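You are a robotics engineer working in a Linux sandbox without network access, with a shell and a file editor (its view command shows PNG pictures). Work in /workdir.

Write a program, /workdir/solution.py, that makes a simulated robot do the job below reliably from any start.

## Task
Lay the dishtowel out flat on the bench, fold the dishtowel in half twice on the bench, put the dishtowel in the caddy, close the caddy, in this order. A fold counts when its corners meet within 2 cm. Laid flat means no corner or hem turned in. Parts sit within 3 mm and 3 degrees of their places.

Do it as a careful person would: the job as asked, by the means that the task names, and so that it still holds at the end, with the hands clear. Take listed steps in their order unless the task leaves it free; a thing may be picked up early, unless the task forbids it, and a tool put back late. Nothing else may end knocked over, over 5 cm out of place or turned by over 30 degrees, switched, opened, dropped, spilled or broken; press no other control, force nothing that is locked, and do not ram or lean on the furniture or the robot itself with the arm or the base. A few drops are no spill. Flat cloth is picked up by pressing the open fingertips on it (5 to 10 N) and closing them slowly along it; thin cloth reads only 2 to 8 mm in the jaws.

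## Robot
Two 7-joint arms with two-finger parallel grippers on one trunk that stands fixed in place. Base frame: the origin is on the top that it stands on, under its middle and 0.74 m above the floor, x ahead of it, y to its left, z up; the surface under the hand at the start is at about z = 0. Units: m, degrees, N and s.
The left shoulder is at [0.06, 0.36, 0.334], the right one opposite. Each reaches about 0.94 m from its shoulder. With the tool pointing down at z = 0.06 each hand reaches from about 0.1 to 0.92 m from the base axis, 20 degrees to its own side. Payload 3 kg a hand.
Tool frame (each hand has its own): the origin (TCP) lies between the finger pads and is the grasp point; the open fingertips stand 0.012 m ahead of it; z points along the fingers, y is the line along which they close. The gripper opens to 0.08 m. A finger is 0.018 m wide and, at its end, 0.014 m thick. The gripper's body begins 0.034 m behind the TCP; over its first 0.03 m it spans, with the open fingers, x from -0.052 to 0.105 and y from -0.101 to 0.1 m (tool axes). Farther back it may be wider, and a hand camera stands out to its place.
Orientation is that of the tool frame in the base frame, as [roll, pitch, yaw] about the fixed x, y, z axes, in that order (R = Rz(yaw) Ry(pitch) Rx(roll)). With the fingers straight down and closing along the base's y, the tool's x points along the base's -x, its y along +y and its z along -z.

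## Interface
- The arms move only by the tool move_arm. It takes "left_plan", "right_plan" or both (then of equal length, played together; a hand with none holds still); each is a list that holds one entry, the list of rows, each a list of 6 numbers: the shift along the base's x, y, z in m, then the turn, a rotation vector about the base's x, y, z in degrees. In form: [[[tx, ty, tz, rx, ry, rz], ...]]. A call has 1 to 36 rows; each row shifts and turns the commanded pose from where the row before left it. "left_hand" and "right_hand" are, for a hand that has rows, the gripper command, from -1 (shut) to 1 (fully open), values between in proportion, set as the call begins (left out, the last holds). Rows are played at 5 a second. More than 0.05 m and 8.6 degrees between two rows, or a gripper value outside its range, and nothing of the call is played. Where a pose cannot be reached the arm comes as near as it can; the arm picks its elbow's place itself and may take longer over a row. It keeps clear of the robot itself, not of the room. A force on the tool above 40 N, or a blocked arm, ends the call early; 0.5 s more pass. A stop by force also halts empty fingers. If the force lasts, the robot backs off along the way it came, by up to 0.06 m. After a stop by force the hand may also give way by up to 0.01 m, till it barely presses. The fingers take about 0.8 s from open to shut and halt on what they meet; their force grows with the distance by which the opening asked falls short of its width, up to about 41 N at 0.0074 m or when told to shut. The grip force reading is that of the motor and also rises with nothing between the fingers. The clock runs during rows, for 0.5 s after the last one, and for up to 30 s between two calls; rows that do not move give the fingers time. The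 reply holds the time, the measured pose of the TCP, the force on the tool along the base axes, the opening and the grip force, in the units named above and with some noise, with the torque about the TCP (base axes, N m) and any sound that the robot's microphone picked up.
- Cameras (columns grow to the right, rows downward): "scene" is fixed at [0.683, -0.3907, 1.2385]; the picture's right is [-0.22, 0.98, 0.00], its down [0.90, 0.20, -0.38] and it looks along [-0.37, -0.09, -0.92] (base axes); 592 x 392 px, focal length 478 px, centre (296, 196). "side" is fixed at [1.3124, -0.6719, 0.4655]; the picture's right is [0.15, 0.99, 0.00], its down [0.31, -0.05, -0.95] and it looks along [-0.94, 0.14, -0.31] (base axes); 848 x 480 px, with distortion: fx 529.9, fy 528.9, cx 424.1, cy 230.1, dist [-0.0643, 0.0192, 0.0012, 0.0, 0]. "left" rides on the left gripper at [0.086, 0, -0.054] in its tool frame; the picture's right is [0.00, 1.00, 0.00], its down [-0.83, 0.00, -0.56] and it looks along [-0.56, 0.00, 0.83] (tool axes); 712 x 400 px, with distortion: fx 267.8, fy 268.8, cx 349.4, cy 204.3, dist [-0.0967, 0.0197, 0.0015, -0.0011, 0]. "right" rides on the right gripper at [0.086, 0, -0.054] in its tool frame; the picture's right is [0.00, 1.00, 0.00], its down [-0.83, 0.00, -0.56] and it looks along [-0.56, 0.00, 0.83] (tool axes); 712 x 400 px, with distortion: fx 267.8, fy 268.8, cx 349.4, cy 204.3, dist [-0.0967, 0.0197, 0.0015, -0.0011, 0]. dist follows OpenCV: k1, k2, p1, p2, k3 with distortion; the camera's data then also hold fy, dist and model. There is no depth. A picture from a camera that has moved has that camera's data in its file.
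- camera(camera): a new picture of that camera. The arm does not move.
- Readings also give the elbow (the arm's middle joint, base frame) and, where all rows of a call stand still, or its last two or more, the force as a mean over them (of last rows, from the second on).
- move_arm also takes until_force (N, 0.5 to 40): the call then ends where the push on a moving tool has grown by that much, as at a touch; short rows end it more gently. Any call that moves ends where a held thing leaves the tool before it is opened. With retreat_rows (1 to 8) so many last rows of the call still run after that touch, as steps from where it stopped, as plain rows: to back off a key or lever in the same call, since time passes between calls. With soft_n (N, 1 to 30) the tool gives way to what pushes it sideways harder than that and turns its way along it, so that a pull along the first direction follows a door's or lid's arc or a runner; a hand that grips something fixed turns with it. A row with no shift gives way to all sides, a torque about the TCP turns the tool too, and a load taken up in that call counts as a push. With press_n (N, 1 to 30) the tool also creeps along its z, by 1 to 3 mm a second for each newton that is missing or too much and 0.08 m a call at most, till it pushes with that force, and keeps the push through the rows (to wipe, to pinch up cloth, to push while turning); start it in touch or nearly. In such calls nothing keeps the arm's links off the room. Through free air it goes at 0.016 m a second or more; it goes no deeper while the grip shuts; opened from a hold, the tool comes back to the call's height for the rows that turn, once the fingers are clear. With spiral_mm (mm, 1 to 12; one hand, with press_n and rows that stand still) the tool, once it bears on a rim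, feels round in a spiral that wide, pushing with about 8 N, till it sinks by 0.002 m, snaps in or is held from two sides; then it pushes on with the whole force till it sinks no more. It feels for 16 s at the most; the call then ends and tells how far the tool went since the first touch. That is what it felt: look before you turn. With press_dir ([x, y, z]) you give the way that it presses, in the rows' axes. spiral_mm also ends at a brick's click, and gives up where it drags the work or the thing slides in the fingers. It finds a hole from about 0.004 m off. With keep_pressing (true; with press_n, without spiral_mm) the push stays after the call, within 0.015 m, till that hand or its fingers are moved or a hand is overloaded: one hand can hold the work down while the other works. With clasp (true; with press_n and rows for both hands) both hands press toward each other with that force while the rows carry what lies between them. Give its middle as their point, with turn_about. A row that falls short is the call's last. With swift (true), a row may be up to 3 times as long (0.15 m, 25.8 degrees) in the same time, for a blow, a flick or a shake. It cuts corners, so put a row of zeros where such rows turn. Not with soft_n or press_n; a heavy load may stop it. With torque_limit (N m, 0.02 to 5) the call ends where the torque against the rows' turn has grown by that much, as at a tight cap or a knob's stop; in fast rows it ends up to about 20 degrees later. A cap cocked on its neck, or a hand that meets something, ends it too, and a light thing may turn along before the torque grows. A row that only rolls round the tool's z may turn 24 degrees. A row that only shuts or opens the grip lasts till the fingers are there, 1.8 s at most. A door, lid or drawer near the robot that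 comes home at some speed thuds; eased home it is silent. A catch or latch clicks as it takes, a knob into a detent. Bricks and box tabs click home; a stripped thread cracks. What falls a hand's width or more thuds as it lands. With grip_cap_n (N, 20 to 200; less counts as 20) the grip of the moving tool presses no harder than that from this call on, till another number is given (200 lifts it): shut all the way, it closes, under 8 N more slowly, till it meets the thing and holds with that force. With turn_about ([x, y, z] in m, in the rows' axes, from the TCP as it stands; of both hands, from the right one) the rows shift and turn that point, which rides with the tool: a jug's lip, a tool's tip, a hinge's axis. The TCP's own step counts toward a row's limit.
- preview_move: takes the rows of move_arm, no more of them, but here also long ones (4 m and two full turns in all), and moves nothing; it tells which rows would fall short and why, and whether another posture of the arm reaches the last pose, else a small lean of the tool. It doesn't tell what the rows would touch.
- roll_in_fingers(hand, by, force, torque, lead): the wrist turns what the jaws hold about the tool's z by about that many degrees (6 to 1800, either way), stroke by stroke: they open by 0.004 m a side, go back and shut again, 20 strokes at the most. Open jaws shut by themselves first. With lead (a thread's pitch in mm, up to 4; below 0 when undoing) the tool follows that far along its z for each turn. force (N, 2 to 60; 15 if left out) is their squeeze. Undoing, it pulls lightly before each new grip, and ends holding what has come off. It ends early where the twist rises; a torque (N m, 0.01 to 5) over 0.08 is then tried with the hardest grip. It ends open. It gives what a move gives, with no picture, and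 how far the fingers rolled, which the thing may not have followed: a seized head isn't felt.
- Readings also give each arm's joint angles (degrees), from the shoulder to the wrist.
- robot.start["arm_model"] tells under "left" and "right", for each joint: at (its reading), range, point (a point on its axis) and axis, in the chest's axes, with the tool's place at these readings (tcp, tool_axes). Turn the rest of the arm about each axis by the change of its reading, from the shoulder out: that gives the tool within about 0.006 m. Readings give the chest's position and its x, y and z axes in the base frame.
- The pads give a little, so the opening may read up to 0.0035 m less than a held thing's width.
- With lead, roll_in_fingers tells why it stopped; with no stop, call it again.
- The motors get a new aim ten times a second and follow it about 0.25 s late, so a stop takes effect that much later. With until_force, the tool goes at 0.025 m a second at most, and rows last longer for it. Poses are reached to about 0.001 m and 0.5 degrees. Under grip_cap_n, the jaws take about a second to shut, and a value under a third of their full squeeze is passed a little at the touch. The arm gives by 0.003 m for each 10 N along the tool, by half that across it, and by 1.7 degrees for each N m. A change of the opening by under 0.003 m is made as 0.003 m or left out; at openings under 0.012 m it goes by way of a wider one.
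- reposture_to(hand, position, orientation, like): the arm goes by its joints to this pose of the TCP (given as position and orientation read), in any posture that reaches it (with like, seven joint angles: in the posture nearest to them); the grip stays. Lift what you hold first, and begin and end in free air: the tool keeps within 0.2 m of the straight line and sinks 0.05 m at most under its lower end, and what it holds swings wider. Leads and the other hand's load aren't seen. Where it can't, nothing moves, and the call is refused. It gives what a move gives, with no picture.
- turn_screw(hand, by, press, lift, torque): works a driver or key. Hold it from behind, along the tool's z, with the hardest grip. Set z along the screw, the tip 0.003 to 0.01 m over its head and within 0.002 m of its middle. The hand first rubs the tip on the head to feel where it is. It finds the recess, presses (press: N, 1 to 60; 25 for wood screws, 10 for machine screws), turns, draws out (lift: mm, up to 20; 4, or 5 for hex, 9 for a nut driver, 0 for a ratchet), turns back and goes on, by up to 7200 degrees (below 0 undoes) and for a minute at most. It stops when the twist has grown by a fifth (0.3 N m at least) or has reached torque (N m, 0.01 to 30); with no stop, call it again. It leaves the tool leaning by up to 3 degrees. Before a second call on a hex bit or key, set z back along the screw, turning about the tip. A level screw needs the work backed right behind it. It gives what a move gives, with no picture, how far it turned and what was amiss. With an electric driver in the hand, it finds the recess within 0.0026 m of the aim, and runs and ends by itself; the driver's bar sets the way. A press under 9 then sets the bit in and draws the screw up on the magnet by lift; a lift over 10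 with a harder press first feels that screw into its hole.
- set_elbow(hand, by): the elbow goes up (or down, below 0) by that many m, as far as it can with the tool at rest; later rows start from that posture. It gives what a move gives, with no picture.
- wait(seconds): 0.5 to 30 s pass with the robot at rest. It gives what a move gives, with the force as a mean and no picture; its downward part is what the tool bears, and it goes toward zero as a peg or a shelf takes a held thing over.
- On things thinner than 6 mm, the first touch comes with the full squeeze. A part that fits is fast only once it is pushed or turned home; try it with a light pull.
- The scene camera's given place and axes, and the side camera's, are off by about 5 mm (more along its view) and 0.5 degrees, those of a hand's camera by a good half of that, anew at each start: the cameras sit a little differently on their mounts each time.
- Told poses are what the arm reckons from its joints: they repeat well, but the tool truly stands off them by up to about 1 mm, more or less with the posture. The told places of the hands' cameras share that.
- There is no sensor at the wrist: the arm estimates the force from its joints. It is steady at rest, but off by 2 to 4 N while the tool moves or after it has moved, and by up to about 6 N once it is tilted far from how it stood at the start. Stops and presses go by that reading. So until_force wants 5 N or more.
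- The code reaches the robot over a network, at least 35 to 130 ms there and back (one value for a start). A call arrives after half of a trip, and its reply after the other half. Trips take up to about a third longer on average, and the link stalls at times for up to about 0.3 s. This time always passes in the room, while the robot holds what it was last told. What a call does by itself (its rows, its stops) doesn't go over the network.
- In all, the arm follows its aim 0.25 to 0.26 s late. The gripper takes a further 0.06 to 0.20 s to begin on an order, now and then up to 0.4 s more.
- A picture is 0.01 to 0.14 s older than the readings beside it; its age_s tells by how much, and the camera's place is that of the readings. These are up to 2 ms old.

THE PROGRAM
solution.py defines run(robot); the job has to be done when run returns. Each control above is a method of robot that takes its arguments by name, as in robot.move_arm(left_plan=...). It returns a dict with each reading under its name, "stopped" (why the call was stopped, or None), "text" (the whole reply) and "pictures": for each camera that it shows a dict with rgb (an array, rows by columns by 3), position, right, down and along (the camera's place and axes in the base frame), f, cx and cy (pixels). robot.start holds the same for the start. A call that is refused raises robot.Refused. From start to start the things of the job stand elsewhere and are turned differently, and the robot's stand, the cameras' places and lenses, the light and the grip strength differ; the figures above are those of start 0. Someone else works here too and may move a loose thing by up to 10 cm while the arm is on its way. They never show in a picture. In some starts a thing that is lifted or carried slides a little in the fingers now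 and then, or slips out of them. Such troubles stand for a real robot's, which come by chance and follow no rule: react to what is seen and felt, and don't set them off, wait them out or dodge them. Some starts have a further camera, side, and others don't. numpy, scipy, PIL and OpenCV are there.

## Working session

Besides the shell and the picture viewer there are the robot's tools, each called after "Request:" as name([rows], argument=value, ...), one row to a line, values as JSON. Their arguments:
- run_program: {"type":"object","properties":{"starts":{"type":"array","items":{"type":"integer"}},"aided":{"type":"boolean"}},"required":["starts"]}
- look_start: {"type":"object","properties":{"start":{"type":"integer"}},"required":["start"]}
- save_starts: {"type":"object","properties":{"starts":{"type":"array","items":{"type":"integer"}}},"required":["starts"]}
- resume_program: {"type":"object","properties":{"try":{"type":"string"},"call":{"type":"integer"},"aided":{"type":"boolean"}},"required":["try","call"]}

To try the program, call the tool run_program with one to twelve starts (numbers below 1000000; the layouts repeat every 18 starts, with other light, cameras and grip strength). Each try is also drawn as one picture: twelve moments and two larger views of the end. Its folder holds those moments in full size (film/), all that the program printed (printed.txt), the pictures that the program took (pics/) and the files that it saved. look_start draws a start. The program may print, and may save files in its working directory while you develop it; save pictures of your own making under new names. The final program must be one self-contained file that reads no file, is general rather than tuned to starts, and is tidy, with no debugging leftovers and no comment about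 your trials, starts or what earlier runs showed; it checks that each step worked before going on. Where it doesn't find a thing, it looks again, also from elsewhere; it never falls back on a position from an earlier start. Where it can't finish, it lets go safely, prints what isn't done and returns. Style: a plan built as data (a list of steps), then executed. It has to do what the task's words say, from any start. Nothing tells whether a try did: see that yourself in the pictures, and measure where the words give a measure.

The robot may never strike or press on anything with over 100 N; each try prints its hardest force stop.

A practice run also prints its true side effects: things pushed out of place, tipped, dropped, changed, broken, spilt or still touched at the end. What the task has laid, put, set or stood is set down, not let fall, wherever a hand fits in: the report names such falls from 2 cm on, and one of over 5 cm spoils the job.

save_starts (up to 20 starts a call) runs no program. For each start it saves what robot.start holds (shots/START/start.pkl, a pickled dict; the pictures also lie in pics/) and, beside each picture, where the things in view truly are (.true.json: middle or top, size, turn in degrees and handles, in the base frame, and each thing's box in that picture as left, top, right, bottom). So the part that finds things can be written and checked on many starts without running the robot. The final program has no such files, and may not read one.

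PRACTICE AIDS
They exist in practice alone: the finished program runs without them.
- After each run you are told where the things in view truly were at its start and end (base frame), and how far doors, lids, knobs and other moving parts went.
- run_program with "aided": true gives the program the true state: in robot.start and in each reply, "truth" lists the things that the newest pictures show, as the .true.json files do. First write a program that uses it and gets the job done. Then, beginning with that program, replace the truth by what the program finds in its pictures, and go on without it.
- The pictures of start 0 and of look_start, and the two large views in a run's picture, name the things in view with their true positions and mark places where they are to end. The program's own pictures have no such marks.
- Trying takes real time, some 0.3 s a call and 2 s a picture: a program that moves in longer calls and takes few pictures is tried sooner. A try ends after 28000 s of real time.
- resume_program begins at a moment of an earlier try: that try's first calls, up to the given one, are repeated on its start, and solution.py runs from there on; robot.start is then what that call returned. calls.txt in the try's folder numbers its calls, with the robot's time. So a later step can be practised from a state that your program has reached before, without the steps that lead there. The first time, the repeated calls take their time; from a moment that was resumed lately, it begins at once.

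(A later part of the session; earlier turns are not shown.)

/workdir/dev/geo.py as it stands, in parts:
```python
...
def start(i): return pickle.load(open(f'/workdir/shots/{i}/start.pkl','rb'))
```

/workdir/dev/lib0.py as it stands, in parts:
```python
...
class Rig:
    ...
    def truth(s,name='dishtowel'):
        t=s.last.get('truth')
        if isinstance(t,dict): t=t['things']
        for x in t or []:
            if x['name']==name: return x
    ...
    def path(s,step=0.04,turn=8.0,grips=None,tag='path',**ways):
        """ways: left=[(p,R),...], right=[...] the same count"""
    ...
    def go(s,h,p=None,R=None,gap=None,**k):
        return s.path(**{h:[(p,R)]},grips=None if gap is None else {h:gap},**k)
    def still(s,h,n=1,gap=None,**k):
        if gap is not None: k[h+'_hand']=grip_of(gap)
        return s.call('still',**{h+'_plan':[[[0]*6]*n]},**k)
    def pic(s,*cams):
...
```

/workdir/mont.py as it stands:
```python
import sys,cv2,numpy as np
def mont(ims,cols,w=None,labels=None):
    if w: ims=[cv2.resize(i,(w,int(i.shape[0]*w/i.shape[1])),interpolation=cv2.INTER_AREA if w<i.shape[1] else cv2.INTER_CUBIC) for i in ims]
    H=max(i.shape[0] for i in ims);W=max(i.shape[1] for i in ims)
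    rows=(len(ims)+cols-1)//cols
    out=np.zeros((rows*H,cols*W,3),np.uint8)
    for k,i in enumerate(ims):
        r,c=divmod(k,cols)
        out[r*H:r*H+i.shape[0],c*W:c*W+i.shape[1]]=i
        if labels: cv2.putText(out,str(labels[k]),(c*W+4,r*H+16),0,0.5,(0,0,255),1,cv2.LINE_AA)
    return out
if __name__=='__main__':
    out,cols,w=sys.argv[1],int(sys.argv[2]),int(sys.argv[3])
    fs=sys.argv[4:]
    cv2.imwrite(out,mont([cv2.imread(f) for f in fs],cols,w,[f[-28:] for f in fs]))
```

View /workdir/m1.png

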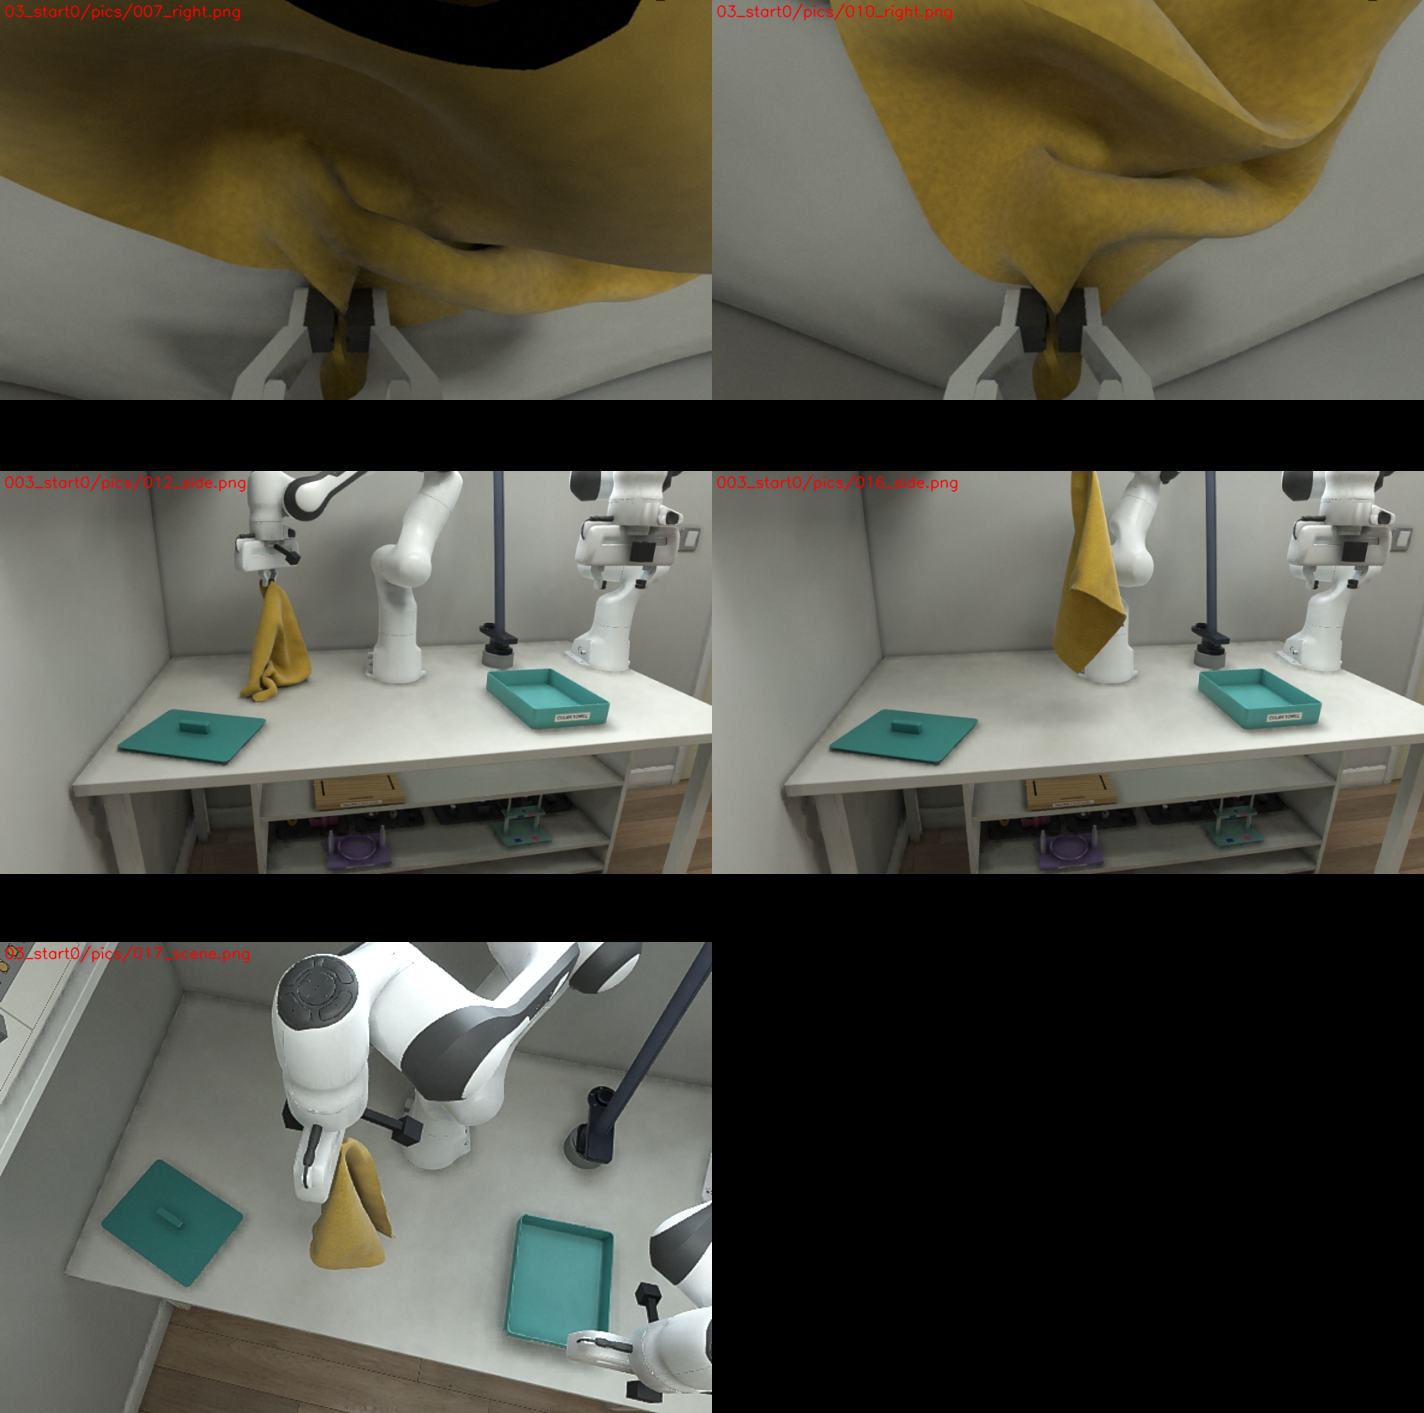

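```bash
cd /workdir; cat > dev/kin.py <<'E'
import numpy as np,pickle
from scipy.spatial.transform import Rotation as Rot
S=pickle.load(open('/workdir/shots/0/start.pkl','rb'))
CH=np.array([0,0,0.334])
def fk(h,q):
    m=S['arm_model'][h]; R=np.eye(3); t=np.zeros(3); ax=[];pt=[]
    for i in range(7):
        a=R@np.array(m['axis'][i]); a/=np.linalg.norm(a); p=R@np.array(m['point'][i])+t
        ax.append(a);pt.append(p+CH)
        r=Rot.from_rotvec(a*np.radians(q[i]-m['at'][i])).as_matrix()
        R=r@R; t=r@(t-p)+p
    return R@np.array(m['tcp'])+t+CH, R@np.array(m['tool_axes']).T, np.array(ax),np.array(pt)
def ik(h,p,R,q,it=60):
    m=S['arm_model'][h]; lo,hi=np.array(m['range']).T; q=np.array(q,float)
    for _ in range(it):
        x,Q,ax,pt=fk(h,q)
        e=np.r_[p-x,0.3*Rot.from_matrix(R@Q.T).as_rotvec()]
        J=np.r_[np.cross(ax,x-pt).T,0.3*ax.T]
        Ji=J.T@np.linalg.inv(J@J.T+1e-4*np.eye(6))
        u=(q-(lo+hi)/2)/((hi-lo)/2)
        dq=Ji@e+(np.eye(7)-Ji@J)@(-0.1*u**5-0.03*np.radians(q[2])*np.eye(7)[2])
        q=np.clip(q+np.degrees(np.clip(dq,-.2,.2)),lo,hi)
    return q,np.linalg.norm(e),pt
def walk(h,ways,q=None,show=True):
    q=np.array(S['arm_model'][h]['at'] if q is None else q)
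    for p,R in ways:
        x,Q,_,_=fk(h,q); rv=Rot.from_matrix(R@Q.T).as_rotvec(); worst=0
        for s in np.linspace(0,1,9)[1:]:
            q,e,pt=ik(h,x+s*(np.array(p)-x),Rot.from_rotvec(rv*s).as_matrix()@Q,q,15 if s<1 else 40); worst=max(worst,e)
        if show: print(h[0],np.round(p,2),'err %.3f worst %.3f'%(e,worst),np.round(q).astype(int),'elbow',pt[3].round(2),'wrist',pt[5].round(2))
    return q
def down(yaw=0.0, lean=0.0):
    return Rot.from_euler('z',yaw,degrees=True).as_matrix()@Rot.from_euler('y',-lean,degrees=True).as_matrix()@np.diag([-1.,1,-1])
E
cd dev; python3 -c "
from kin import *
walk('left',[([.42,0.15,.3],down(-70,60)),([.42,-.1,.22],down(-90,80)),([.42,-.2,.22],down(-90,70)),([.42,-.05,.6],down(-45)),([.42,-.15,.6],down(-45)),([.42,-.05,.66],down(-45)),([.6,-.2,.3],down(-90,15)),([.6,-.2,.05],down(-90,15)),([.22,-.2,.02],down(-90,15)),([.5,-.27,.016],down(-90,15)),([.5,-.3,.016],down(-90,15)),([.5,-.27,.016],down(0,0))])
walk('right',[([.3,-.65,.35],down(0)),([.42,-.2,.6],down(20)),([.42,-.1,.66],down(20)),([.42,-.4,.3],down(70,30)),([.42,-.3,.25],down(80,70)),([.42,-.15,.22],down(90,80)),([.42,-.15,.22],down(60,80)),([.42,-.3,.3],down(90,20)),([.6,-.55,.3],down(90,0)),([.6,-.55,.05],down(90,15)),([.24,-.55,.02],down(90,15)),([.24,-.45,.02],down(90,15)),([.24,-.55,.02],down(0,0)),([.24,-.55,.02],down(-90,0)),([.3,-.36,.02],down(0,0)),([.25,-.36,.02],down(0,0))])
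"
```

```text
l [0.42 0.15 0.3 ] err 0.000 worst 0.000 [  64  -38  -39  163   81   18 -121] elbow [0.04 0.51 0.62] wrist [0.3  0.27 0.44]
l [ 0.42 -0.1   0.22] err 0.000 worst 0.000 [  44   13   -4  136  122   63 -153] elbow [0.17 0.26 0.62] wrist [0.38 0.09 0.33]
l [ 0.42 -0.2   0.22] err 0.000 worst 0.000 [  50   21    2  120  121   42 -145] elbow [0.18 0.21 0.6 ] wrist [ 0.37 -0.03  0.36]
l [ 0.42 -0.05  0.6 ] err 0.000 worst 0.000 [ 46   3   2  75   0 102   4] elbow [0.13 0.29 0.65] wrist [0.36 0.02 0.81]
l [ 0.42 -0.15  0.6 ] err 0.000 worst 0.000 [ 54  27   1  39   0 114  10] elbow [0.19 0.18 0.58] wrist [ 0.37 -0.08  0.81]
l [ 0.42 -0.05  0.66] err 0.000 worst 0.000 [ 49  12   0  52   0 116   4] elbow [0.16 0.25 0.63] wrist [0.36 0.02 0.87]
l [ 0.6 -0.2  0.3] err 0.000 worst 0.000 [ 42  39   2  69  11  62 -50] elbow [0.25 0.18 0.53] wrist [ 0.53 -0.09  0.49]
l [ 0.6  -0.2   0.05] err 0.000 worst 0.000 [ 44  58   1  73  15  39 -57] elbow [0.28 0.14 0.43] wrist [ 0.53 -0.1   0.24]
l [ 0.22 -0.2   0.02] err 0.000 worst 0.000 [ 74  36   3 125  27   4 -40] elbow [0.13 0.12 0.54] wrist [ 0.16 -0.08  0.2 ]
l [ 0.5  -0.27  0.02] err 0.000 worst 0.000 [ 55  60  -1  76  18  33 -50] elbow [0.24 0.1  0.42] wrist [ 0.43 -0.16  0.2 ]
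l [ 0.5  -0.3   0.02] err 0.000 worst 0.000 [ 55  65   0  66  14  37 -45] elbow [0.24 0.1  0.39] wrist [ 0.44 -0.19  0.2 ]
l [ 0.5  -0.27  0.02] err 0.000 worst 0.000 [60 67 -9 60 10 54 51] elbow [0.23 0.09 0.38] wrist [ 0.44 -0.2   0.22]
r [ 0.3  -0.65  0.35] err 0.000 worst 0.000 [-58 -32   7 147   4  65 -54] elbow [ 0.02 -0.27  0.65] wrist [ 0.25 -0.58  0.56]
r [ 0.42 -0.2   0.6 ] err 0.000 worst 0.000 [-11 -28  24 104  11 102  -8] elbow [-0.01 -0.31  0.65] wrist [ 0.33 -0.22  0.81]
r [ 0.42 -0.1   0.66] err 0.000 worst 0.000 [ 24 -11  10  81   2 110  14] elbow [ 0.07 -0.34  0.66] wrist [ 0.35 -0.15  0.87]
r [ 0.42 -0.4   0.3 ] err 0.000 worst 0.000 [  7 -35 -25 158  20  53 -96] elbow [-0.05 -0.41  0.64] wrist [ 0.31 -0.46  0.48]
r [ 0.42 -0.3   0.25] err 0.000 worst 0.000 [ -11  -12   -8  158   70   77 -145] elbow [ 0.07 -0.37  0.66] wrist [ 0.34 -0.46  0.39]
r [ 0.42 -0.15  0.22] err 0.000 worst 0.000 [   1    1    2  154   89   79 -155] elbow [ 0.15 -0.35  0.65] wrist [ 0.38 -0.34  0.33]
r [ 0.42 -0.15  0.22] err 0.000 worst 0.000 [  13  -11    1  168  128   65 -162] elbow [ 0.08 -0.35  0.66] wrist [ 0.3  -0.3   0.34]
r [ 0.42 -0.3   0.3 ] err 0.000 worst 0.000 [  -4  -31    5  155   27   59 -104] elbow [-0.03 -0.35  0.65] wrist [ 0.33 -0.35  0.5 ]
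r [ 0.6  -0.55  0.3 ] err 0.000 worst 0.000 [ -18    6   -1  116    0   58 -110] elbow [ 0.17 -0.4   0.64] wrist [ 0.52 -0.52  0.51]
r [ 0.6  -0.55  0.05] err 0.000 worst 0.000 [ -26   33    4  116   19   38 -128] elbow [ 0.28 -0.46  0.55] wrist [ 0.53 -0.55  0.26]
r [ 0.24 -0.55  0.02] err 0.000 worst 0.000 [ -55   12   11  168   38   14 -172] elbow [ 0.16 -0.47  0.63] wrist [ 0.23 -0.52  0.24]
r [ 0.24 -0.45  0.02] err 0.000 worst 0.000 [ -35   11   16  172   80   11 -189] elbow [ 0.19 -0.42  0.63] wrist [ 0.25 -0.42  0.24]
r [ 0.24 -0.55  0.02] err 0.000 worst 0.000 [ -25   17   -2  163   96    1 -122] elbow [ 0.22 -0.43  0.61] wrist [ 0.29 -0.48  0.23]
r [ 0.24 -0.55  0.02] err 0.000 worst 0.000 [-24  17  -2 163  96   1 -32] elbow [ 0.22 -0.43  0.61] wrist [ 0.29 -0.48  0.23]
r [ 0.3  -0.36  0.02] err 0.000 worst 0.000 [ 22  17  -2 163 109   1 -89] elbow [ 0.22 -0.3   0.61] wrist [ 0.3  -0.27  0.23]
r [ 0.25 -0.36  0.02] err 0.000 worst 0.000 [  38   17  -15  167  128    5 -104] elbow [ 0.2  -0.27  0.61] wrist [ 0.27 -0.27  0.23]
```

```bash
cd /workdir; cat >> dev/lib0.py <<'E'
def pinch(g,h,p,R,gap,f=8,rows=2,z=0.0):
    g.path(**{h:[([*p,0.06+z],R),([*p,0.024+z],R)]},grips={h:gap})
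    g.go(h,[*p,0.005],R,until_force=5,step=0.005)
    g.still(h,rows,gap=0,press_n=f)
def corners(g): return np.array(g.truth()['own_corners'])
E
cat > dev/e1.py <<'E'
def run(robot):
    g=Rig(robot)
    t=g.truth()
    c=np.array(t['centre'])
    g.path(left=[([.45,.12,.3],down(-80,56))],right=[([c[0],c[1],.15],down(-60))])
    g.go('right',[c[0],c[1],0.035])
    g.still('right',1,gap=0)
    g.path(right=[([c[0],c[1],.3],None),([.25,-.62,.36],down(-30)),([.4,-.4,.52],down(0)),([.42,-.2,.56],down(20))],step=0.05)
    g.still('right',3)
    g.pic('left')
    C=corners(g); low=C[np.argmin(C[:,2])]
    R=down(-90,70); a=R[:,2]; p=low+[0,0,0.025]
    g.path(left=[(p-0.08*a,R),(p+0.005*a,R)])
    g.pic('left')
    g.still('left',1,gap=0)
    g.pic('left','side')
    # swap
    g.path(left=[([.42,-.02,.36],down(-80,30)),([.42,.02,.56],down(-60))],right=[([.42,-.28,.48],down(20)),([.42,-.25,.38],down(20))])
    g.pic('side')
    g.still('right',1,gap=0.08)
    g.path(left=[([.42,.0,.6],down(-60)),([.42,-.05,.6],down(30))],right=[([.42,-.33,.38],down(30)),([.45,-.36,.3],down(80,56))])
    g.still('right',3)
    g.pic('right')
    for yaw in (-15,-60,-105,-150):
        g.go('left',None,down(yaw))
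        g.still('left',2)
        g.pic('right')
E
cat dev/lib0.py dev/e1.py > solution.py
```

```text
(no output)
```

Request:
run_program(starts=[0,1,5], aided=true)

```text
start 0: the program ran to its end; ended at 42 s after 29 calls; force stops 0; side effects: hand towel is still touched; picture: runs/004_start0/film.png
truly, at the start (base frame, m): dishtowel middle [0.088, -0.811, 0.018], its own corners [[0.085, -0.896, 0.003], [0.211, -0.769, 0.003], [0.028, -0.698, 0.003], [-0.042, -0.906, 0.004]], 32% lying open; bench top [0.152, -0.335, 0.0], turned 90.0 degrees; towel box top [0.342, -0.04, 0.004], turned 90.0 degrees; caddy lid middle [0.385, -0.894, 0.018], turned 159.0 degrees; caddy middle [0.342, -0.04, 0.028], turned 90.0 degrees
truly, at the end (base frame, m): dishtowel middle [0.401, -0.066, 0.368], its own corners [[0.426, -0.039, 0.631], [0.33, -0.076, 0.243], [0.399, -0.114, 0.122], [0.307, -0.056, 0.38]], 9% lying open; bench top [0.152, -0.335, 0.0], turned 90.0 degrees; towel box top [0.342, -0.04, 0.004], turned 90.0 degrees; caddy lid middle [0.385, -0.894, 0.018], turned 159.0 degrees; caddy middle [0.342, -0.04, 0.028], turned 90.0 degrees
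003 gf40.6 r:[0.4203, -0.2508, 0.3796] F[-0.3, 0.7, -0.1] g0.0802 gf0.0
[15 t=29.7 rt=150] path stop=None l:[0.4209, -0.0514, 0.5995] F[-1.8, 1.1, -0.5] g0.003 gf41.7 r:[0.4491, -0.3596, 0.2999] F[-1.4, -1.2, -0.1] g0.0802 gf0.1
[16 t=30.9 rt=156] still stop=None l:[0.4205, -0.0504, 0.5993] F[-1.3, 0.1, 0.9] g0.003 gf40.7 r:[0.449, -0.3597, 0.2999] F[-1.1, -1.2, -0.1] g0.0802 gf0.1
[17 rt=157] pic ('right',) {'top_z': 0.628, 'own_corners': [[0.415, -0.066, 0.628], [0.51, -0.072, 0.244], [0.476, -0.029, 0.122], [0.528, -0.063, 0.38]], 'lies_open': 0.09}
[18 t=32.7 rt=164] path stop=None l:[0.4208, -0.0504, 0.5996] F[-1.0, 0.4, -0.3] g0.003 gf40.7 r:[0.449, -0.3597, 0.2999] F[-1.2, -1.2, 0.1] g0.0802 gf0.1
[19 t=33.7 rt=167] still stop=None l:[0.4207, -0.0504, 0.5996] F[-1.0, 0.5, -0.3] g0.003 gf41.1 r:[0.4491, -0.3597, 0.2999] F[-1.1, -1.1, 0.0] g0.0802 gf0.1
[20 rt=169] pic ('right',) {'top_z': 0.629, 'own_corners': [[0.407, -0.058, 0.629], [0.495, -0.104, 0.243], [0.478, -0.014, 0.123], [0.491, -0.133, 0.379]], 'lies_open': 0.1}
[21 t=35.5 rt=177] path stop=None l:[0.4208, -0.0503, 0.5999] F[-0.6, 1.4, 0.0] g0.003 gf41.2 r:[0.449, -0.3597, 0.2999] F[-1.1, -1.3, 0.1] g0.0802 gf0.0
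[22 t=36.5 rt=181] still stop=None l:[0.4208, -0.0503, 0.5998] F[-0.6, 1.7, -0.4] g0.003 gf40.1 r:[0.4491, -0.3597, 0.2999] F[-1.2, -1.3, 0.1] g0.0802 gf0.1
[23 rt=183] pic ('right',) {'top_z': 0.631, 'own_corners': [[0.407, -0.047, 0.631], [0.452, -0.144, 0.245], [0.486, -0.08, 0.122], [0.422, -0.166, 0.382]], 'lies_open': 0.1}
[24 t=38.3 rt=191] path stop=None l:[0.4207, -0.0504, 0.5999] F[-0.5, 0.8, 1.3] g0.003 gf40.9 r:[0.4491, -0.3597, 0.2999] F[-1.1, -1.2, 0.1] g0.0802 gf0.1
[25 t=39.3 rt=194] still stop=None l:[0.4205, -0.0506, 0.5997] F[-1.3, 0.2, 1.5] g0.003 gf41.0 r:[0.4491, -0.3597, 0.2999] F[-1.1, -1.3, 0.1] g0.0802 gf0.0
[26 rt=196] pic ('right',) {'top_z': 0.631, 'own_corners': [[0.415, -0.039, 0.631], [0.368, -0.129, 0.243], [0.445, -0.112, 0.122], [0.34, -0.131, 0.38]], 'lies_open': 0.1}
[27 t=41.1 rt=204] path stop=None l:[0.4205, -0.0505, 0.5999] F[-0.3, 0.8, -0.3] g0.003 gf40.6 r:[0.4491, -0.3597, 0.2999] F[-1.2, -1.2, 0.0] g0.0802 gf0.0
[28 t=42.1 rt=208] still stop=None l:[0.4206, -0.0504, 0.5994] F[-1.3, 1.3, 0.0] g0.003 gf40.8 r:[0.4491, -0.3597, 0.2999] F[-1.1, -1.3, 0.0] g0.0802 gf0.0
[29 rt=210] pic ('right',) {'top_z': 0.631, 'own_corners': [[0.426, -0.039, 0.631], [0.33, -0.077, 0.243], [0.4, -0.115, 0.122], [0.306, -0.057, 0.381]], 'lies_open': 0.09}

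start 1: the program ran to its end; ended at 43 s after 29 calls; force stops 0; side effects: none; picture: runs/004_start1/film.png
truly, at the start (base frame, m): dishtowel middle [0.083, -0.719, 0.018], its own corners [[0.127, -0.78, 0.003], [0.159, -0.612, 0.003], [-0.033, -0.658, 0.003], [0.028, -0.878, 0.003]], 34% lying open; bench top [0.152, -0.235, 0.0], turned 90.0 degrees; towel box top [0.342, 0.06, 0.004], turned 90.0 degrees; caddy lid middle [0.391, -0.618, 0.018], turned 14.0 degrees; caddy middle [0.342, 0.06, 0.028], turned 90.0 degrees
truly, at the end (base frame, m): dishtowel middle [0.424, -0.255, 0.031], its own corners [[0.432, -0.225, 0.002], [0.34, -0.138, 0.005], [0.449, -0.367, 0.003], [0.455, -0.302, 0.004]], 18% lying open; bench top [0.152, -0.235, 0.0], turned 90.0 degrees; towel box top [0.342, 0.06, 0.004], turned 90.0 degrees; caddy lid middle [0.391, -0.618, 0.018], turned 14.0 degrees
F[-0.1, -0.6, 0.9] g0.0 gf17.9 r:[0.4199, -0.2502, 0.3798] F[-1.7, -1.5, 0.2] g0.0799 gf0.1
[15 t=31.2 rt=124] path stop=None l:[0.4201, -0.0512, 0.6009] F[0.4, 2.0, 1.4] g0.0 gf17.7 r:[0.4498, -0.3594, 0.3001] F[-0.8, -1.6, -0.9] g0.0799 gf0.0
[16 t=32.4 rt=125] still stop=None l:[0.42, -0.051, 0.6007] F[0.3, 1.9, 1.2] g0.0 gf17.8 r:[0.4499, -0.3595, 0.3003] F[-0.9, -1.3, -1.0] g0.0799 gf0.1
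[17 rt=127] pic ('right',) {'top_z': 0.089, 'own_corners': [[0.432, -0.225, 0.002], [0.34, -0.138, 0.005], [0.449, -0.367, 0.003], [0.455, -0.302, 0.004]], 'lies_open': 0.18}
[18 t=34.2 rt=128] path stop=None l:[0.42, -0.0501, 0.6005] F[0.9, -0.9, 1.6] g0.0 gf17.4 r:[0.4499, -0.3594, 0.3003] F[-1.0, -1.3, -1.0] g0.0799 gf0.1
[19 t=35.1 rt=129] still stop=None l:[0.4201, -0.0501, 0.6006] F[0.9, -1.2, 1.7] g0.0 gf17.7 r:[0.4499, -0.3594, 0.3003] F[-1.0, -1.4, -1.0] g0.0799 gf0.2
[20 rt=130] pic ('right',) {'top_z': 0.089, 'own_corners': [[0.432, -0.225, 0.002], [0.34, -0.138, 0.005], [0.449, -0.367, 0.003], [0.455, -0.302, 0.004]], 'lies_open': 0.18}
[21 t=36.9 rt=133] path stop=None l:[0.4195, -0.0502, 0.6003] F[0.9, -0.3, -0.1] g0.0 gf18.0 r:[0.4499, -0.3594, 0.3003] F[-1.0, -1.4, -1.0] g0.0799 gf0.1
[22 t=37.8 rt=134] still stop=None l:[0.4195, -0.0502, 0.6003] F[0.7, -0.3, 0.0] g0.0 gf17.5 r:[0.4499, -0.3594, 0.3003] F[-1.0, -1.4, -1.0] g0.0799 gf0.1
[23 rt=136] pic ('right',) {'top_z': 0.089, 'own_corners': [[0.432, -0.225, 0.002], [0.34, -0.138, 0.005], [0.449, -0.367, 0.003], [0.455, -0.302, 0.004]], 'lies_open': 0.18}
[24 t=39.6 rt=138] path stop=None l:[0.4196, -0.05, 0.601] F[-0.1, 0.4, 0.4] g0.0 gf17.1 r:[0.4499, -0.3594, 0.3002] F[-0.9, -1.4, -1.0] g0.0799 gf0.0
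[25 t=40.6 rt=139] still stop=None l:[0.4198, -0.05, 0.6007] F[0.3, 0.2, 0.2] g0.0 gf17.6 r:[0.4499, -0.3594, 0.3003] F[-1.0, -1.3, -1.0] g0.0799 gf0.0
[26 rt=140] pic ('right',) {'top_z': 0.089, 'own_corners': [[0.432, -0.225, 0.002], [0.34, -0.138, 0.005], [0.449, -0.367, 0.003], [0.455, -0.302, 0.004]], 'lies_open': 0.18}
[27 t=42.4 rt=142] path stop=None l:[0.4198, -0.0501, 0.6009] F[1.3, -0.1, 0.1] g0.0 gf17.6 r:[0.4499, -0.3594, 0.3003] F[-1.0, -1.3, -1.0] g0.0799 gf0.1
[28 t=43.3 rt=143] still stop=None l:[0.4197, -0.0503, 0.6007] F[1.2, 0.0, -0.1] g0.0 gf17.6 r:[0.4499, -0.3594, 0.3003] F[-1.0, -1.3, -1.0] g0.0799 gf0.1
[29 rt=145] pic ('right',) {'top_z': 0.089, 'own_corners': [[0.432, -0.225, 0.002], [0.34, -0.138, 0.005], [0.449, -0.367, 0.003], [0.455, -0.302, 0.004]], 'lies_open': 0.18}

start 5: the program ran to its end; ended at 47 s after 29 calls; force stops 0; side effects: none; picture: runs/004_start5/film.png
truly, at the start (base frame, m): dishtowel middle [0.11, -0.911, 0.018], its own corners [[0.174, -0.983, 0.003], [0.187, -0.807, 0.003], [-0.004, -0.854, 0.003], [0.063, -1.059, 0.003]], 32% lying open; bench top [0.152, -0.335, 0.0], turned 90.0 degrees; towel box top [0.342, -0.04, 0.004], turned 90.0 degrees; caddy lid middle [0.379, -0.809, 0.018], turned -177.0 degrees; caddy middle [0.342, -0.04, 0.028], turned 90.0 degrees
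truly, at the end (base frame, m): dishtowel middle [0.409, -0.248, 0.017], its own corners [[0.397, -0.157, 0.006], [0.295, -0.159, 0.004], [0.306, -0.361, 0.003], [0.47, -0.288, 0.003]], 31% lying open; bench top [0.152, -0.335, 0.0], turned 90.0 degrees; towel box top [0.342, -0.04, 0.004], turned 90.0 degrees; caddy lid middle [0.379, -0.809, 0.018], turned -177.0 degrees; caddy middle [0.342, -0.04, 0.028], turned 90.0 degrees
e l:[0.4194, 0.0201, 0.5601] F[-1.5, 0.0, 1.4] g0.0006 gf0.0 r:[0.4199, -0.2503, 0.3798] F[0.3, -0.4, 2.2] g0.08 gf0.0
[15 t=33.1 rt=160] path stop=None l:[0.4204, -0.0499, 0.6001] F[-1.6, 1.1, 0.4] g0.0006 gf0.1 r:[0.4504, -0.3602, 0.2992] F[1.4, 0.7, 1.8] g0.08 gf0.0
[16 t=34.4 rt=161] still stop=None l:[0.4204, -0.0497, 0.6003] F[-1.7, 0.8, 0.5] g0.0006 gf0.0 r:[0.4503, -0.3603, 0.2992] F[1.4, 0.8, 1.9] g0.08 gf0.1
[17 rt=163] pic ('right',) {'top_z': 0.054, 'own_corners': [[0.397, -0.157, 0.006], [0.295, -0.159, 0.004], [0.306, -0.361, 0.003], [0.47, -0.288, 0.003]], 'lies_open': 0.31}
[18 t=36.4 rt=165] path stop=None l:[0.4204, -0.0504, 0.6004] F[0.5, 0.4, 2.3] g0.0006 gf0.1 r:[0.4503, -0.3603, 0.2992] F[1.3, 0.7, 1.8] g0.08 gf0.1
[19 t=37.4 rt=167] still stop=None l:[0.4205, -0.0503, 0.6004] F[0.5, 0.4, 2.0] g0.0006 gf0.0 r:[0.4503, -0.3602, 0.2992] F[1.3, 0.7, 1.8] g0.08 gf0.1
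[20 rt=168] pic ('right',) {'top_z': 0.054, 'own_corners': [[0.397, -0.157, 0.006], [0.295, -0.159, 0.004], [0.306, -0.361, 0.003], [0.47, -0.288, 0.003]], 'lies_open': 0.31}
[21 t=39.4 rt=171] path stop=None l:[0.4208, -0.0501, 0.6001] F[-1.2, -0.1, 1.3] g0.0006 gf0.0 r:[0.4503, -0.3602, 0.2992] F[1.3, 0.7, 1.7] g0.08 gf0.0
[22 t=40.5 rt=173] still stop=None l:[0.4207, -0.0502, 0.6001] F[-1.4, -0.2, 1.3] g0.0006 gf0.1 r:[0.4503, -0.3602, 0.2992] F[1.4, 0.7, 1.8] g0.08 gf0.0
[23 rt=174] pic ('right',) {'top_z': 0.054, 'own_corners': [[0.397, -0.157, 0.006], [0.295, -0.159, 0.004], [0.306, -0.361, 0.003], [0.47, -0.288, 0.003]], 'lies_open': 0.31}
[24 t=42.5 rt=177] path stop=None l:[0.4202, -0.0507, 0.6002] F[0.0, 0.4, 0.7] g0.0006 gf0.1 r:[0.4503, -0.3603, 0.2992] F[1.4, 0.7, 1.8] g0.08 gf0.0
[25 t=43.5 rt=179] still stop=None l:[0.4204, -0.0506, 0.6001] F[0.1, 0.4, 0.7] g0.0006 gf0.0 r:[0.4503, -0.3603, 0.2992] F[1.4, 0.7, 1.8] g0.08 gf0.1
[26 rt=180] pic ('right',) {'top_z': 0.054, 'own_corners': [[0.397, -0.157, 0.006], [0.295, -0.159, 0.004], [0.306, -0.361, 0.003], [0.47, -0.288, 0.003]], 'lies_open': 0.31}
[27 t=45.5 rt=183] path stop=None l:[0.42, -0.0505, 0.6] F[-1.1, 0.4, 1.0] g0.0006 gf0.2 r:[0.4503, -0.3603, 0.2992] F[1.5, 0.7, 1.8] g0.08 gf0.1
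[28 t=46.5 rt=184] still stop=None l:[0.4204, -0.05, 0.6004] F[-1.4, 0.1, 1.1] g0.0006 gf0.0 r:[0.4503, -0.3602, 0.2992] F[1.4, 0.7, 1.8] g0.08 gf0.1
[29 rt=186] pic ('right',) {'top_z': 0.054, 'own_corners': [[0.397, -0.157, 0.006], [0.295, -0.159, 0.004], [0.306, -0.361, 0.003], [0.47, -0.288, 0.003]], 'lies_open': 0.31}
```

```bash
cd /workdir; for s in 0 1 5; do head -14 runs/004_start$s/printed.txt | cut -c1-200| sed 's/F\[[^]]*\]//g'; done; L=""; for s in 0 1 5; do L="$L $(ls runs/004_start$s/pics/*.png | grep -v 000_ | head -5 | sed 4d)"; done; python3 mont.py m1.png 4 500 $L;  python3 mont.py m2.png 3 600 $(ls runs/004_start0/pics/*.png | tail -5)
```

```text
[1 t=3.0 rt=4] path stop=None l:[0.4503, 0.1192, 0.3001]  g0.0802 gf0.1 r:[0.0882, -0.811, 0.1512]  g0.0802 gf0.0
[2 t=4.1 rt=6] path stop=None l:[0.4509, 0.1193, 0.2996]  g0.0802 gf0.0 r:[0.0877, -0.8109, 0.035]  g0.0802 gf0.0
[3 t=7.1 rt=19] still stop=None l:[0.451, 0.1194, 0.2996]  g0.0802 gf0.1 r:[0.0871, -0.8109, 0.0349]  g0.0152 gf41.3
[4 t=12.5 rt=50] path stop=None l:[0.4509, 0.1194, 0.2997]  g0.0802 gf0.0 r:[0.4196, -0.1996, 0.5598]  g0.0133 gf33.9
[5 t=13.6 rt=57] still stop=None l:[0.451, 0.1193, 0.2996]  g0.0802 gf0.1 r:[0.4196, -0.2, 0.5595]  g0.0133 gf33.6
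[6 rt=59] pic ('left',) {'top_z': 0.58, 'own_corners': [[0.457, -0.159, 0.305], [0.424, -0.125, 0.428], [0.354, -0.154, 0.434], [0.388, -0.224, 0.392]], 'lies_open': 0.14}
[7 t=16.1 rt=72] path stop=None l:[0.456, -0.1647, 0.3278]  g0.0802 gf0.1 r:[0.4197, -0.2004, 0.5598]  g0.0133 gf33.0
[8 rt=74] pic ('left',) {'top_z': 0.58, 'own_corners': [[0.46, -0.17, 0.305], [0.425, -0.126, 0.428], [0.352, -0.153, 0.434], [0.388, -0.224, 0.392]], 'lies_open': 0.14}
[9 t=21.7 rt=104] still stop=None l:[0.4561, -0.1642, 0.3278]  g0.0057 gf4.8 r:[0.4197, -0.2004, 0.5598]  g0.0133 gf34.0
[11 rt=108] pic ('left', 'side') {'top_z': 0.58, 'own_corners': [[0.449, -0.147, 0.308], [0.424, -0.125, 0.428], [0.353, -0.154, 0.434], [0.389, -0.224, 0.392]], 'lies_open': 0.13}
[12 t=24.8 rt=127] path stop=None l:[0.4175, 0.0113, 0.5475]  g0.0034 gf41.2 r:[0.4213, -0.2411, 0.3901]  g0.0144 gf38.5
[13 rt=129] pic ('side',) {'top_z': 0.578, 'own_corners': [[0.408, 0.019, 0.578], [0.388, -0.108, 0.351], [0.362, -0.195, 0.26], [0.427, -0.115, 0.337]], 'lies_open': 0.17}
[14 t=26.3 rt=136] still stop=None l:[0.4201, 0.0206, 0.5606]  g0.003 gf40.6 r:[0.4203, -0.2508, 0.3796]  g0.0802 gf0.0
[15 t=29.7 rt=150] path stop=None l:[0.4209, -0.0514, 0.5995]  g0.003 gf41.7 r:[0.4491, -0.3596, 0.2999]  g0.0802 gf0.1
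[1 t=2.2 rt=3] path stop=stopped in row 5 (right hand): the arm was blocked; the commanded pose is now the measured one l:[0.4757, 0.0117, 0.3334]  g0.0799 gf0.1 r:[0.2806, -0.4816, 0
[2 t=6.2 rt=9] path stop=None l:[0.4762, 0.0113, 0.3335]  g0.0799 gf0.1 r:[0.0822, -0.7183, 0.0355]  g0.0799 gf0.0
[3 t=9.1 rt=22] still stop=None l:[0.4762, 0.0113, 0.3334]  g0.0799 gf0.0 r:[0.0831, -0.7186, 0.0354]  g0.0101 gf33.7
[4 t=14.2 rt=47] path stop=None l:[0.4762, 0.0114, 0.3333]  g0.0799 gf0.0 r:[0.4187, -0.1998, 0.5604]  g0.0094 gf31.5
[5 t=15.3 rt=52] still stop=None l:[0.4762, 0.0111, 0.3335]  g0.0799 gf0.0 r:[0.419, -0.2005, 0.5601]  g0.0094 gf31.3
[6 rt=54] pic ('left',) {'top_z': 0.581, 'own_corners': [[0.421, -0.19, 0.271], [0.393, -0.151, 0.446], [0.411, -0.277, 0.432], [0.479, -0.235, 0.231]], 'lies_open': 0.12}
[7 t=18.8 rt=67] path stop=None l:[0.4789, -0.2391, 0.2535]  g0.0799 gf0.1 r:[0.419, -0.2005, 0.5599]  g0.0094 gf31.8
[8 rt=69] pic ('left',) {'top_z': 0.581, 'own_corners': [[0.442, -0.219, 0.274], [0.391, -0.146, 0.448], [0.406, -0.279, 0.433], [0.458, -0.267, 0.235]], 'lies_open': 0.13}
[9 t=20.4 rt=76] still stop=None l:[0.4788, -0.2389, 0.2535]  g0.0 gf17.6 r:[0.419, -0.2005, 0.5599]  g0.0094 gf31.1
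[11 rt=80] pic ('left', 'side') {'top_z': 0.581, 'own_corners': [[0.442, -0.218, 0.276], [0.392, -0.148, 0.448], [0.407, -0.28, 0.433], [0.468, -0.263, 0.234]], 'lies_open': 0.13}
[12 t=26.5 rt=109] path stop=None l:[0.4209, 0.0206, 0.5593]  g0.0 gf17.6 r:[0.4199, -0.25, 0.3806]  g0.0094 gf32.1
[13 rt=112] pic ('side',) {'top_z': 0.401, 'own_corners': [[0.424, -0.217, 0.092], [0.39, -0.196, 0.269], [0.419, -0.325, 0.251], [0.485, -0.278, 0.05]], 'lies_open': 0.13}
[14 t=27.9 rt=118] still stop=None l:[0.4204, 0.0203, 0.5597]  g0.0 gf17.9 r:[0.4199, -0.2502, 0.3798]  g0.0799 gf0.1
[15 t=31.2 rt=124] path stop=None l:[0.4201, -0.0512, 0.6009]  g0.0 gf17.7 r:[0.4498, -0.3594, 0.3001]  g0.0799 gf0.0
[1 t=3.0 rt=3] path stop=None l:[0.4491, 0.1201, 0.3009]  g0.08 gf0.0 r:[0.1095, -0.9106, 0.15]  g0.08 gf0.0
[2 t=4.4 rt=6] path stop=None l:[0.4492, 0.1197, 0.3006]  g0.08 gf0.1 r:[0.1106, -0.9111, 0.0358]  g0.08 gf0.0
[3 t=6.9 rt=17] still stop=None l:[0.4492, 0.1197, 0.3006]  g0.08 gf0.1 r:[0.1103, -0.9106, 0.0356]  g0.013 gf35.1
[4 t=12.5 rt=49] path stop=None l:[0.4492, 0.1198, 0.3007]  g0.08 gf0.1 r:[0.4199, -0.1992, 0.5608]  g0.0122 gf33.9
[5 t=13.8 rt=57] still stop=None l:[0.4492, 0.1198, 0.3006]  g0.08 gf0.0 r:[0.4198, -0.2004, 0.5601]  g0.0122 gf33.7
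[6 rt=59] pic ('left',) {'top_z': 0.583, 'own_corners': [[0.407, -0.14, 0.413], [0.396, -0.121, 0.45], [0.339, -0.278, 0.444], [0.427, -0.224, 0.378]], 'lies_open': 0.14}
[7 t=18.9 rt=88] path stop=None l:[0.4267, -0.2291, 0.4005]  g0.08 gf0.0 r:[0.4199, -0.2004, 0.5601]  g0.0122 gf34.3
[8 rt=91] pic ('left',) {'top_z': 0.582, 'own_corners': [[0.409, -0.231, 0.412], [0.384, -0.176, 0.442], [0.341, -0.283, 0.445], [0.436, -0.251, 0.382]], 'lies_open': 0.14}
[9 t=24.7 rt=124] still stop=None l:[0.427, -0.2285, 0.4004]  g0.0006 gf0.0 r:[0.4198, -0.2004, 0.5601]  g0.0122 gf34.0
[11 rt=129] pic ('left', 'side') {'top_z': 0.582, 'own_corners': [[0.414, -0.233, 0.413], [0.384, -0.176, 0.442], [0.341, -0.283, 0.446], [0.428, -0.257, 0.383]], 'lies_open': 0.14}
[12 t=28.1 rt=145] path stop=None l:[0.4192, 0.0201, 0.5599]  g0.0006 gf0.0 r:[0.42, -0.2502, 0.3801]  g0.0122 gf34.1
[13 rt=147] pic ('side',) {'top_z': 0.403, 'own_corners': [[0.412, -0.209, 0.227], [0.386, -0.179, 0.264], [0.341, -0.332, 0.264], [0.424, -0.279, 0.198]], 'lies_open': 0.13}
[14 t=29.7 rt=153] still stop=None l:[0.4194, 0.0201, 0.5601]  g0.0006 gf0.0 r:[0.4199, -0.2503, 0.3798]  g0.08 gf0.0
[15 t=33.1 rt=160] path stop=None l:[0.4204, -0.0499, 0.6001]  g0.0006 gf0.1 r:[0.4504, -0.3602, 0.2992]  g0.08 gf0.0
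```

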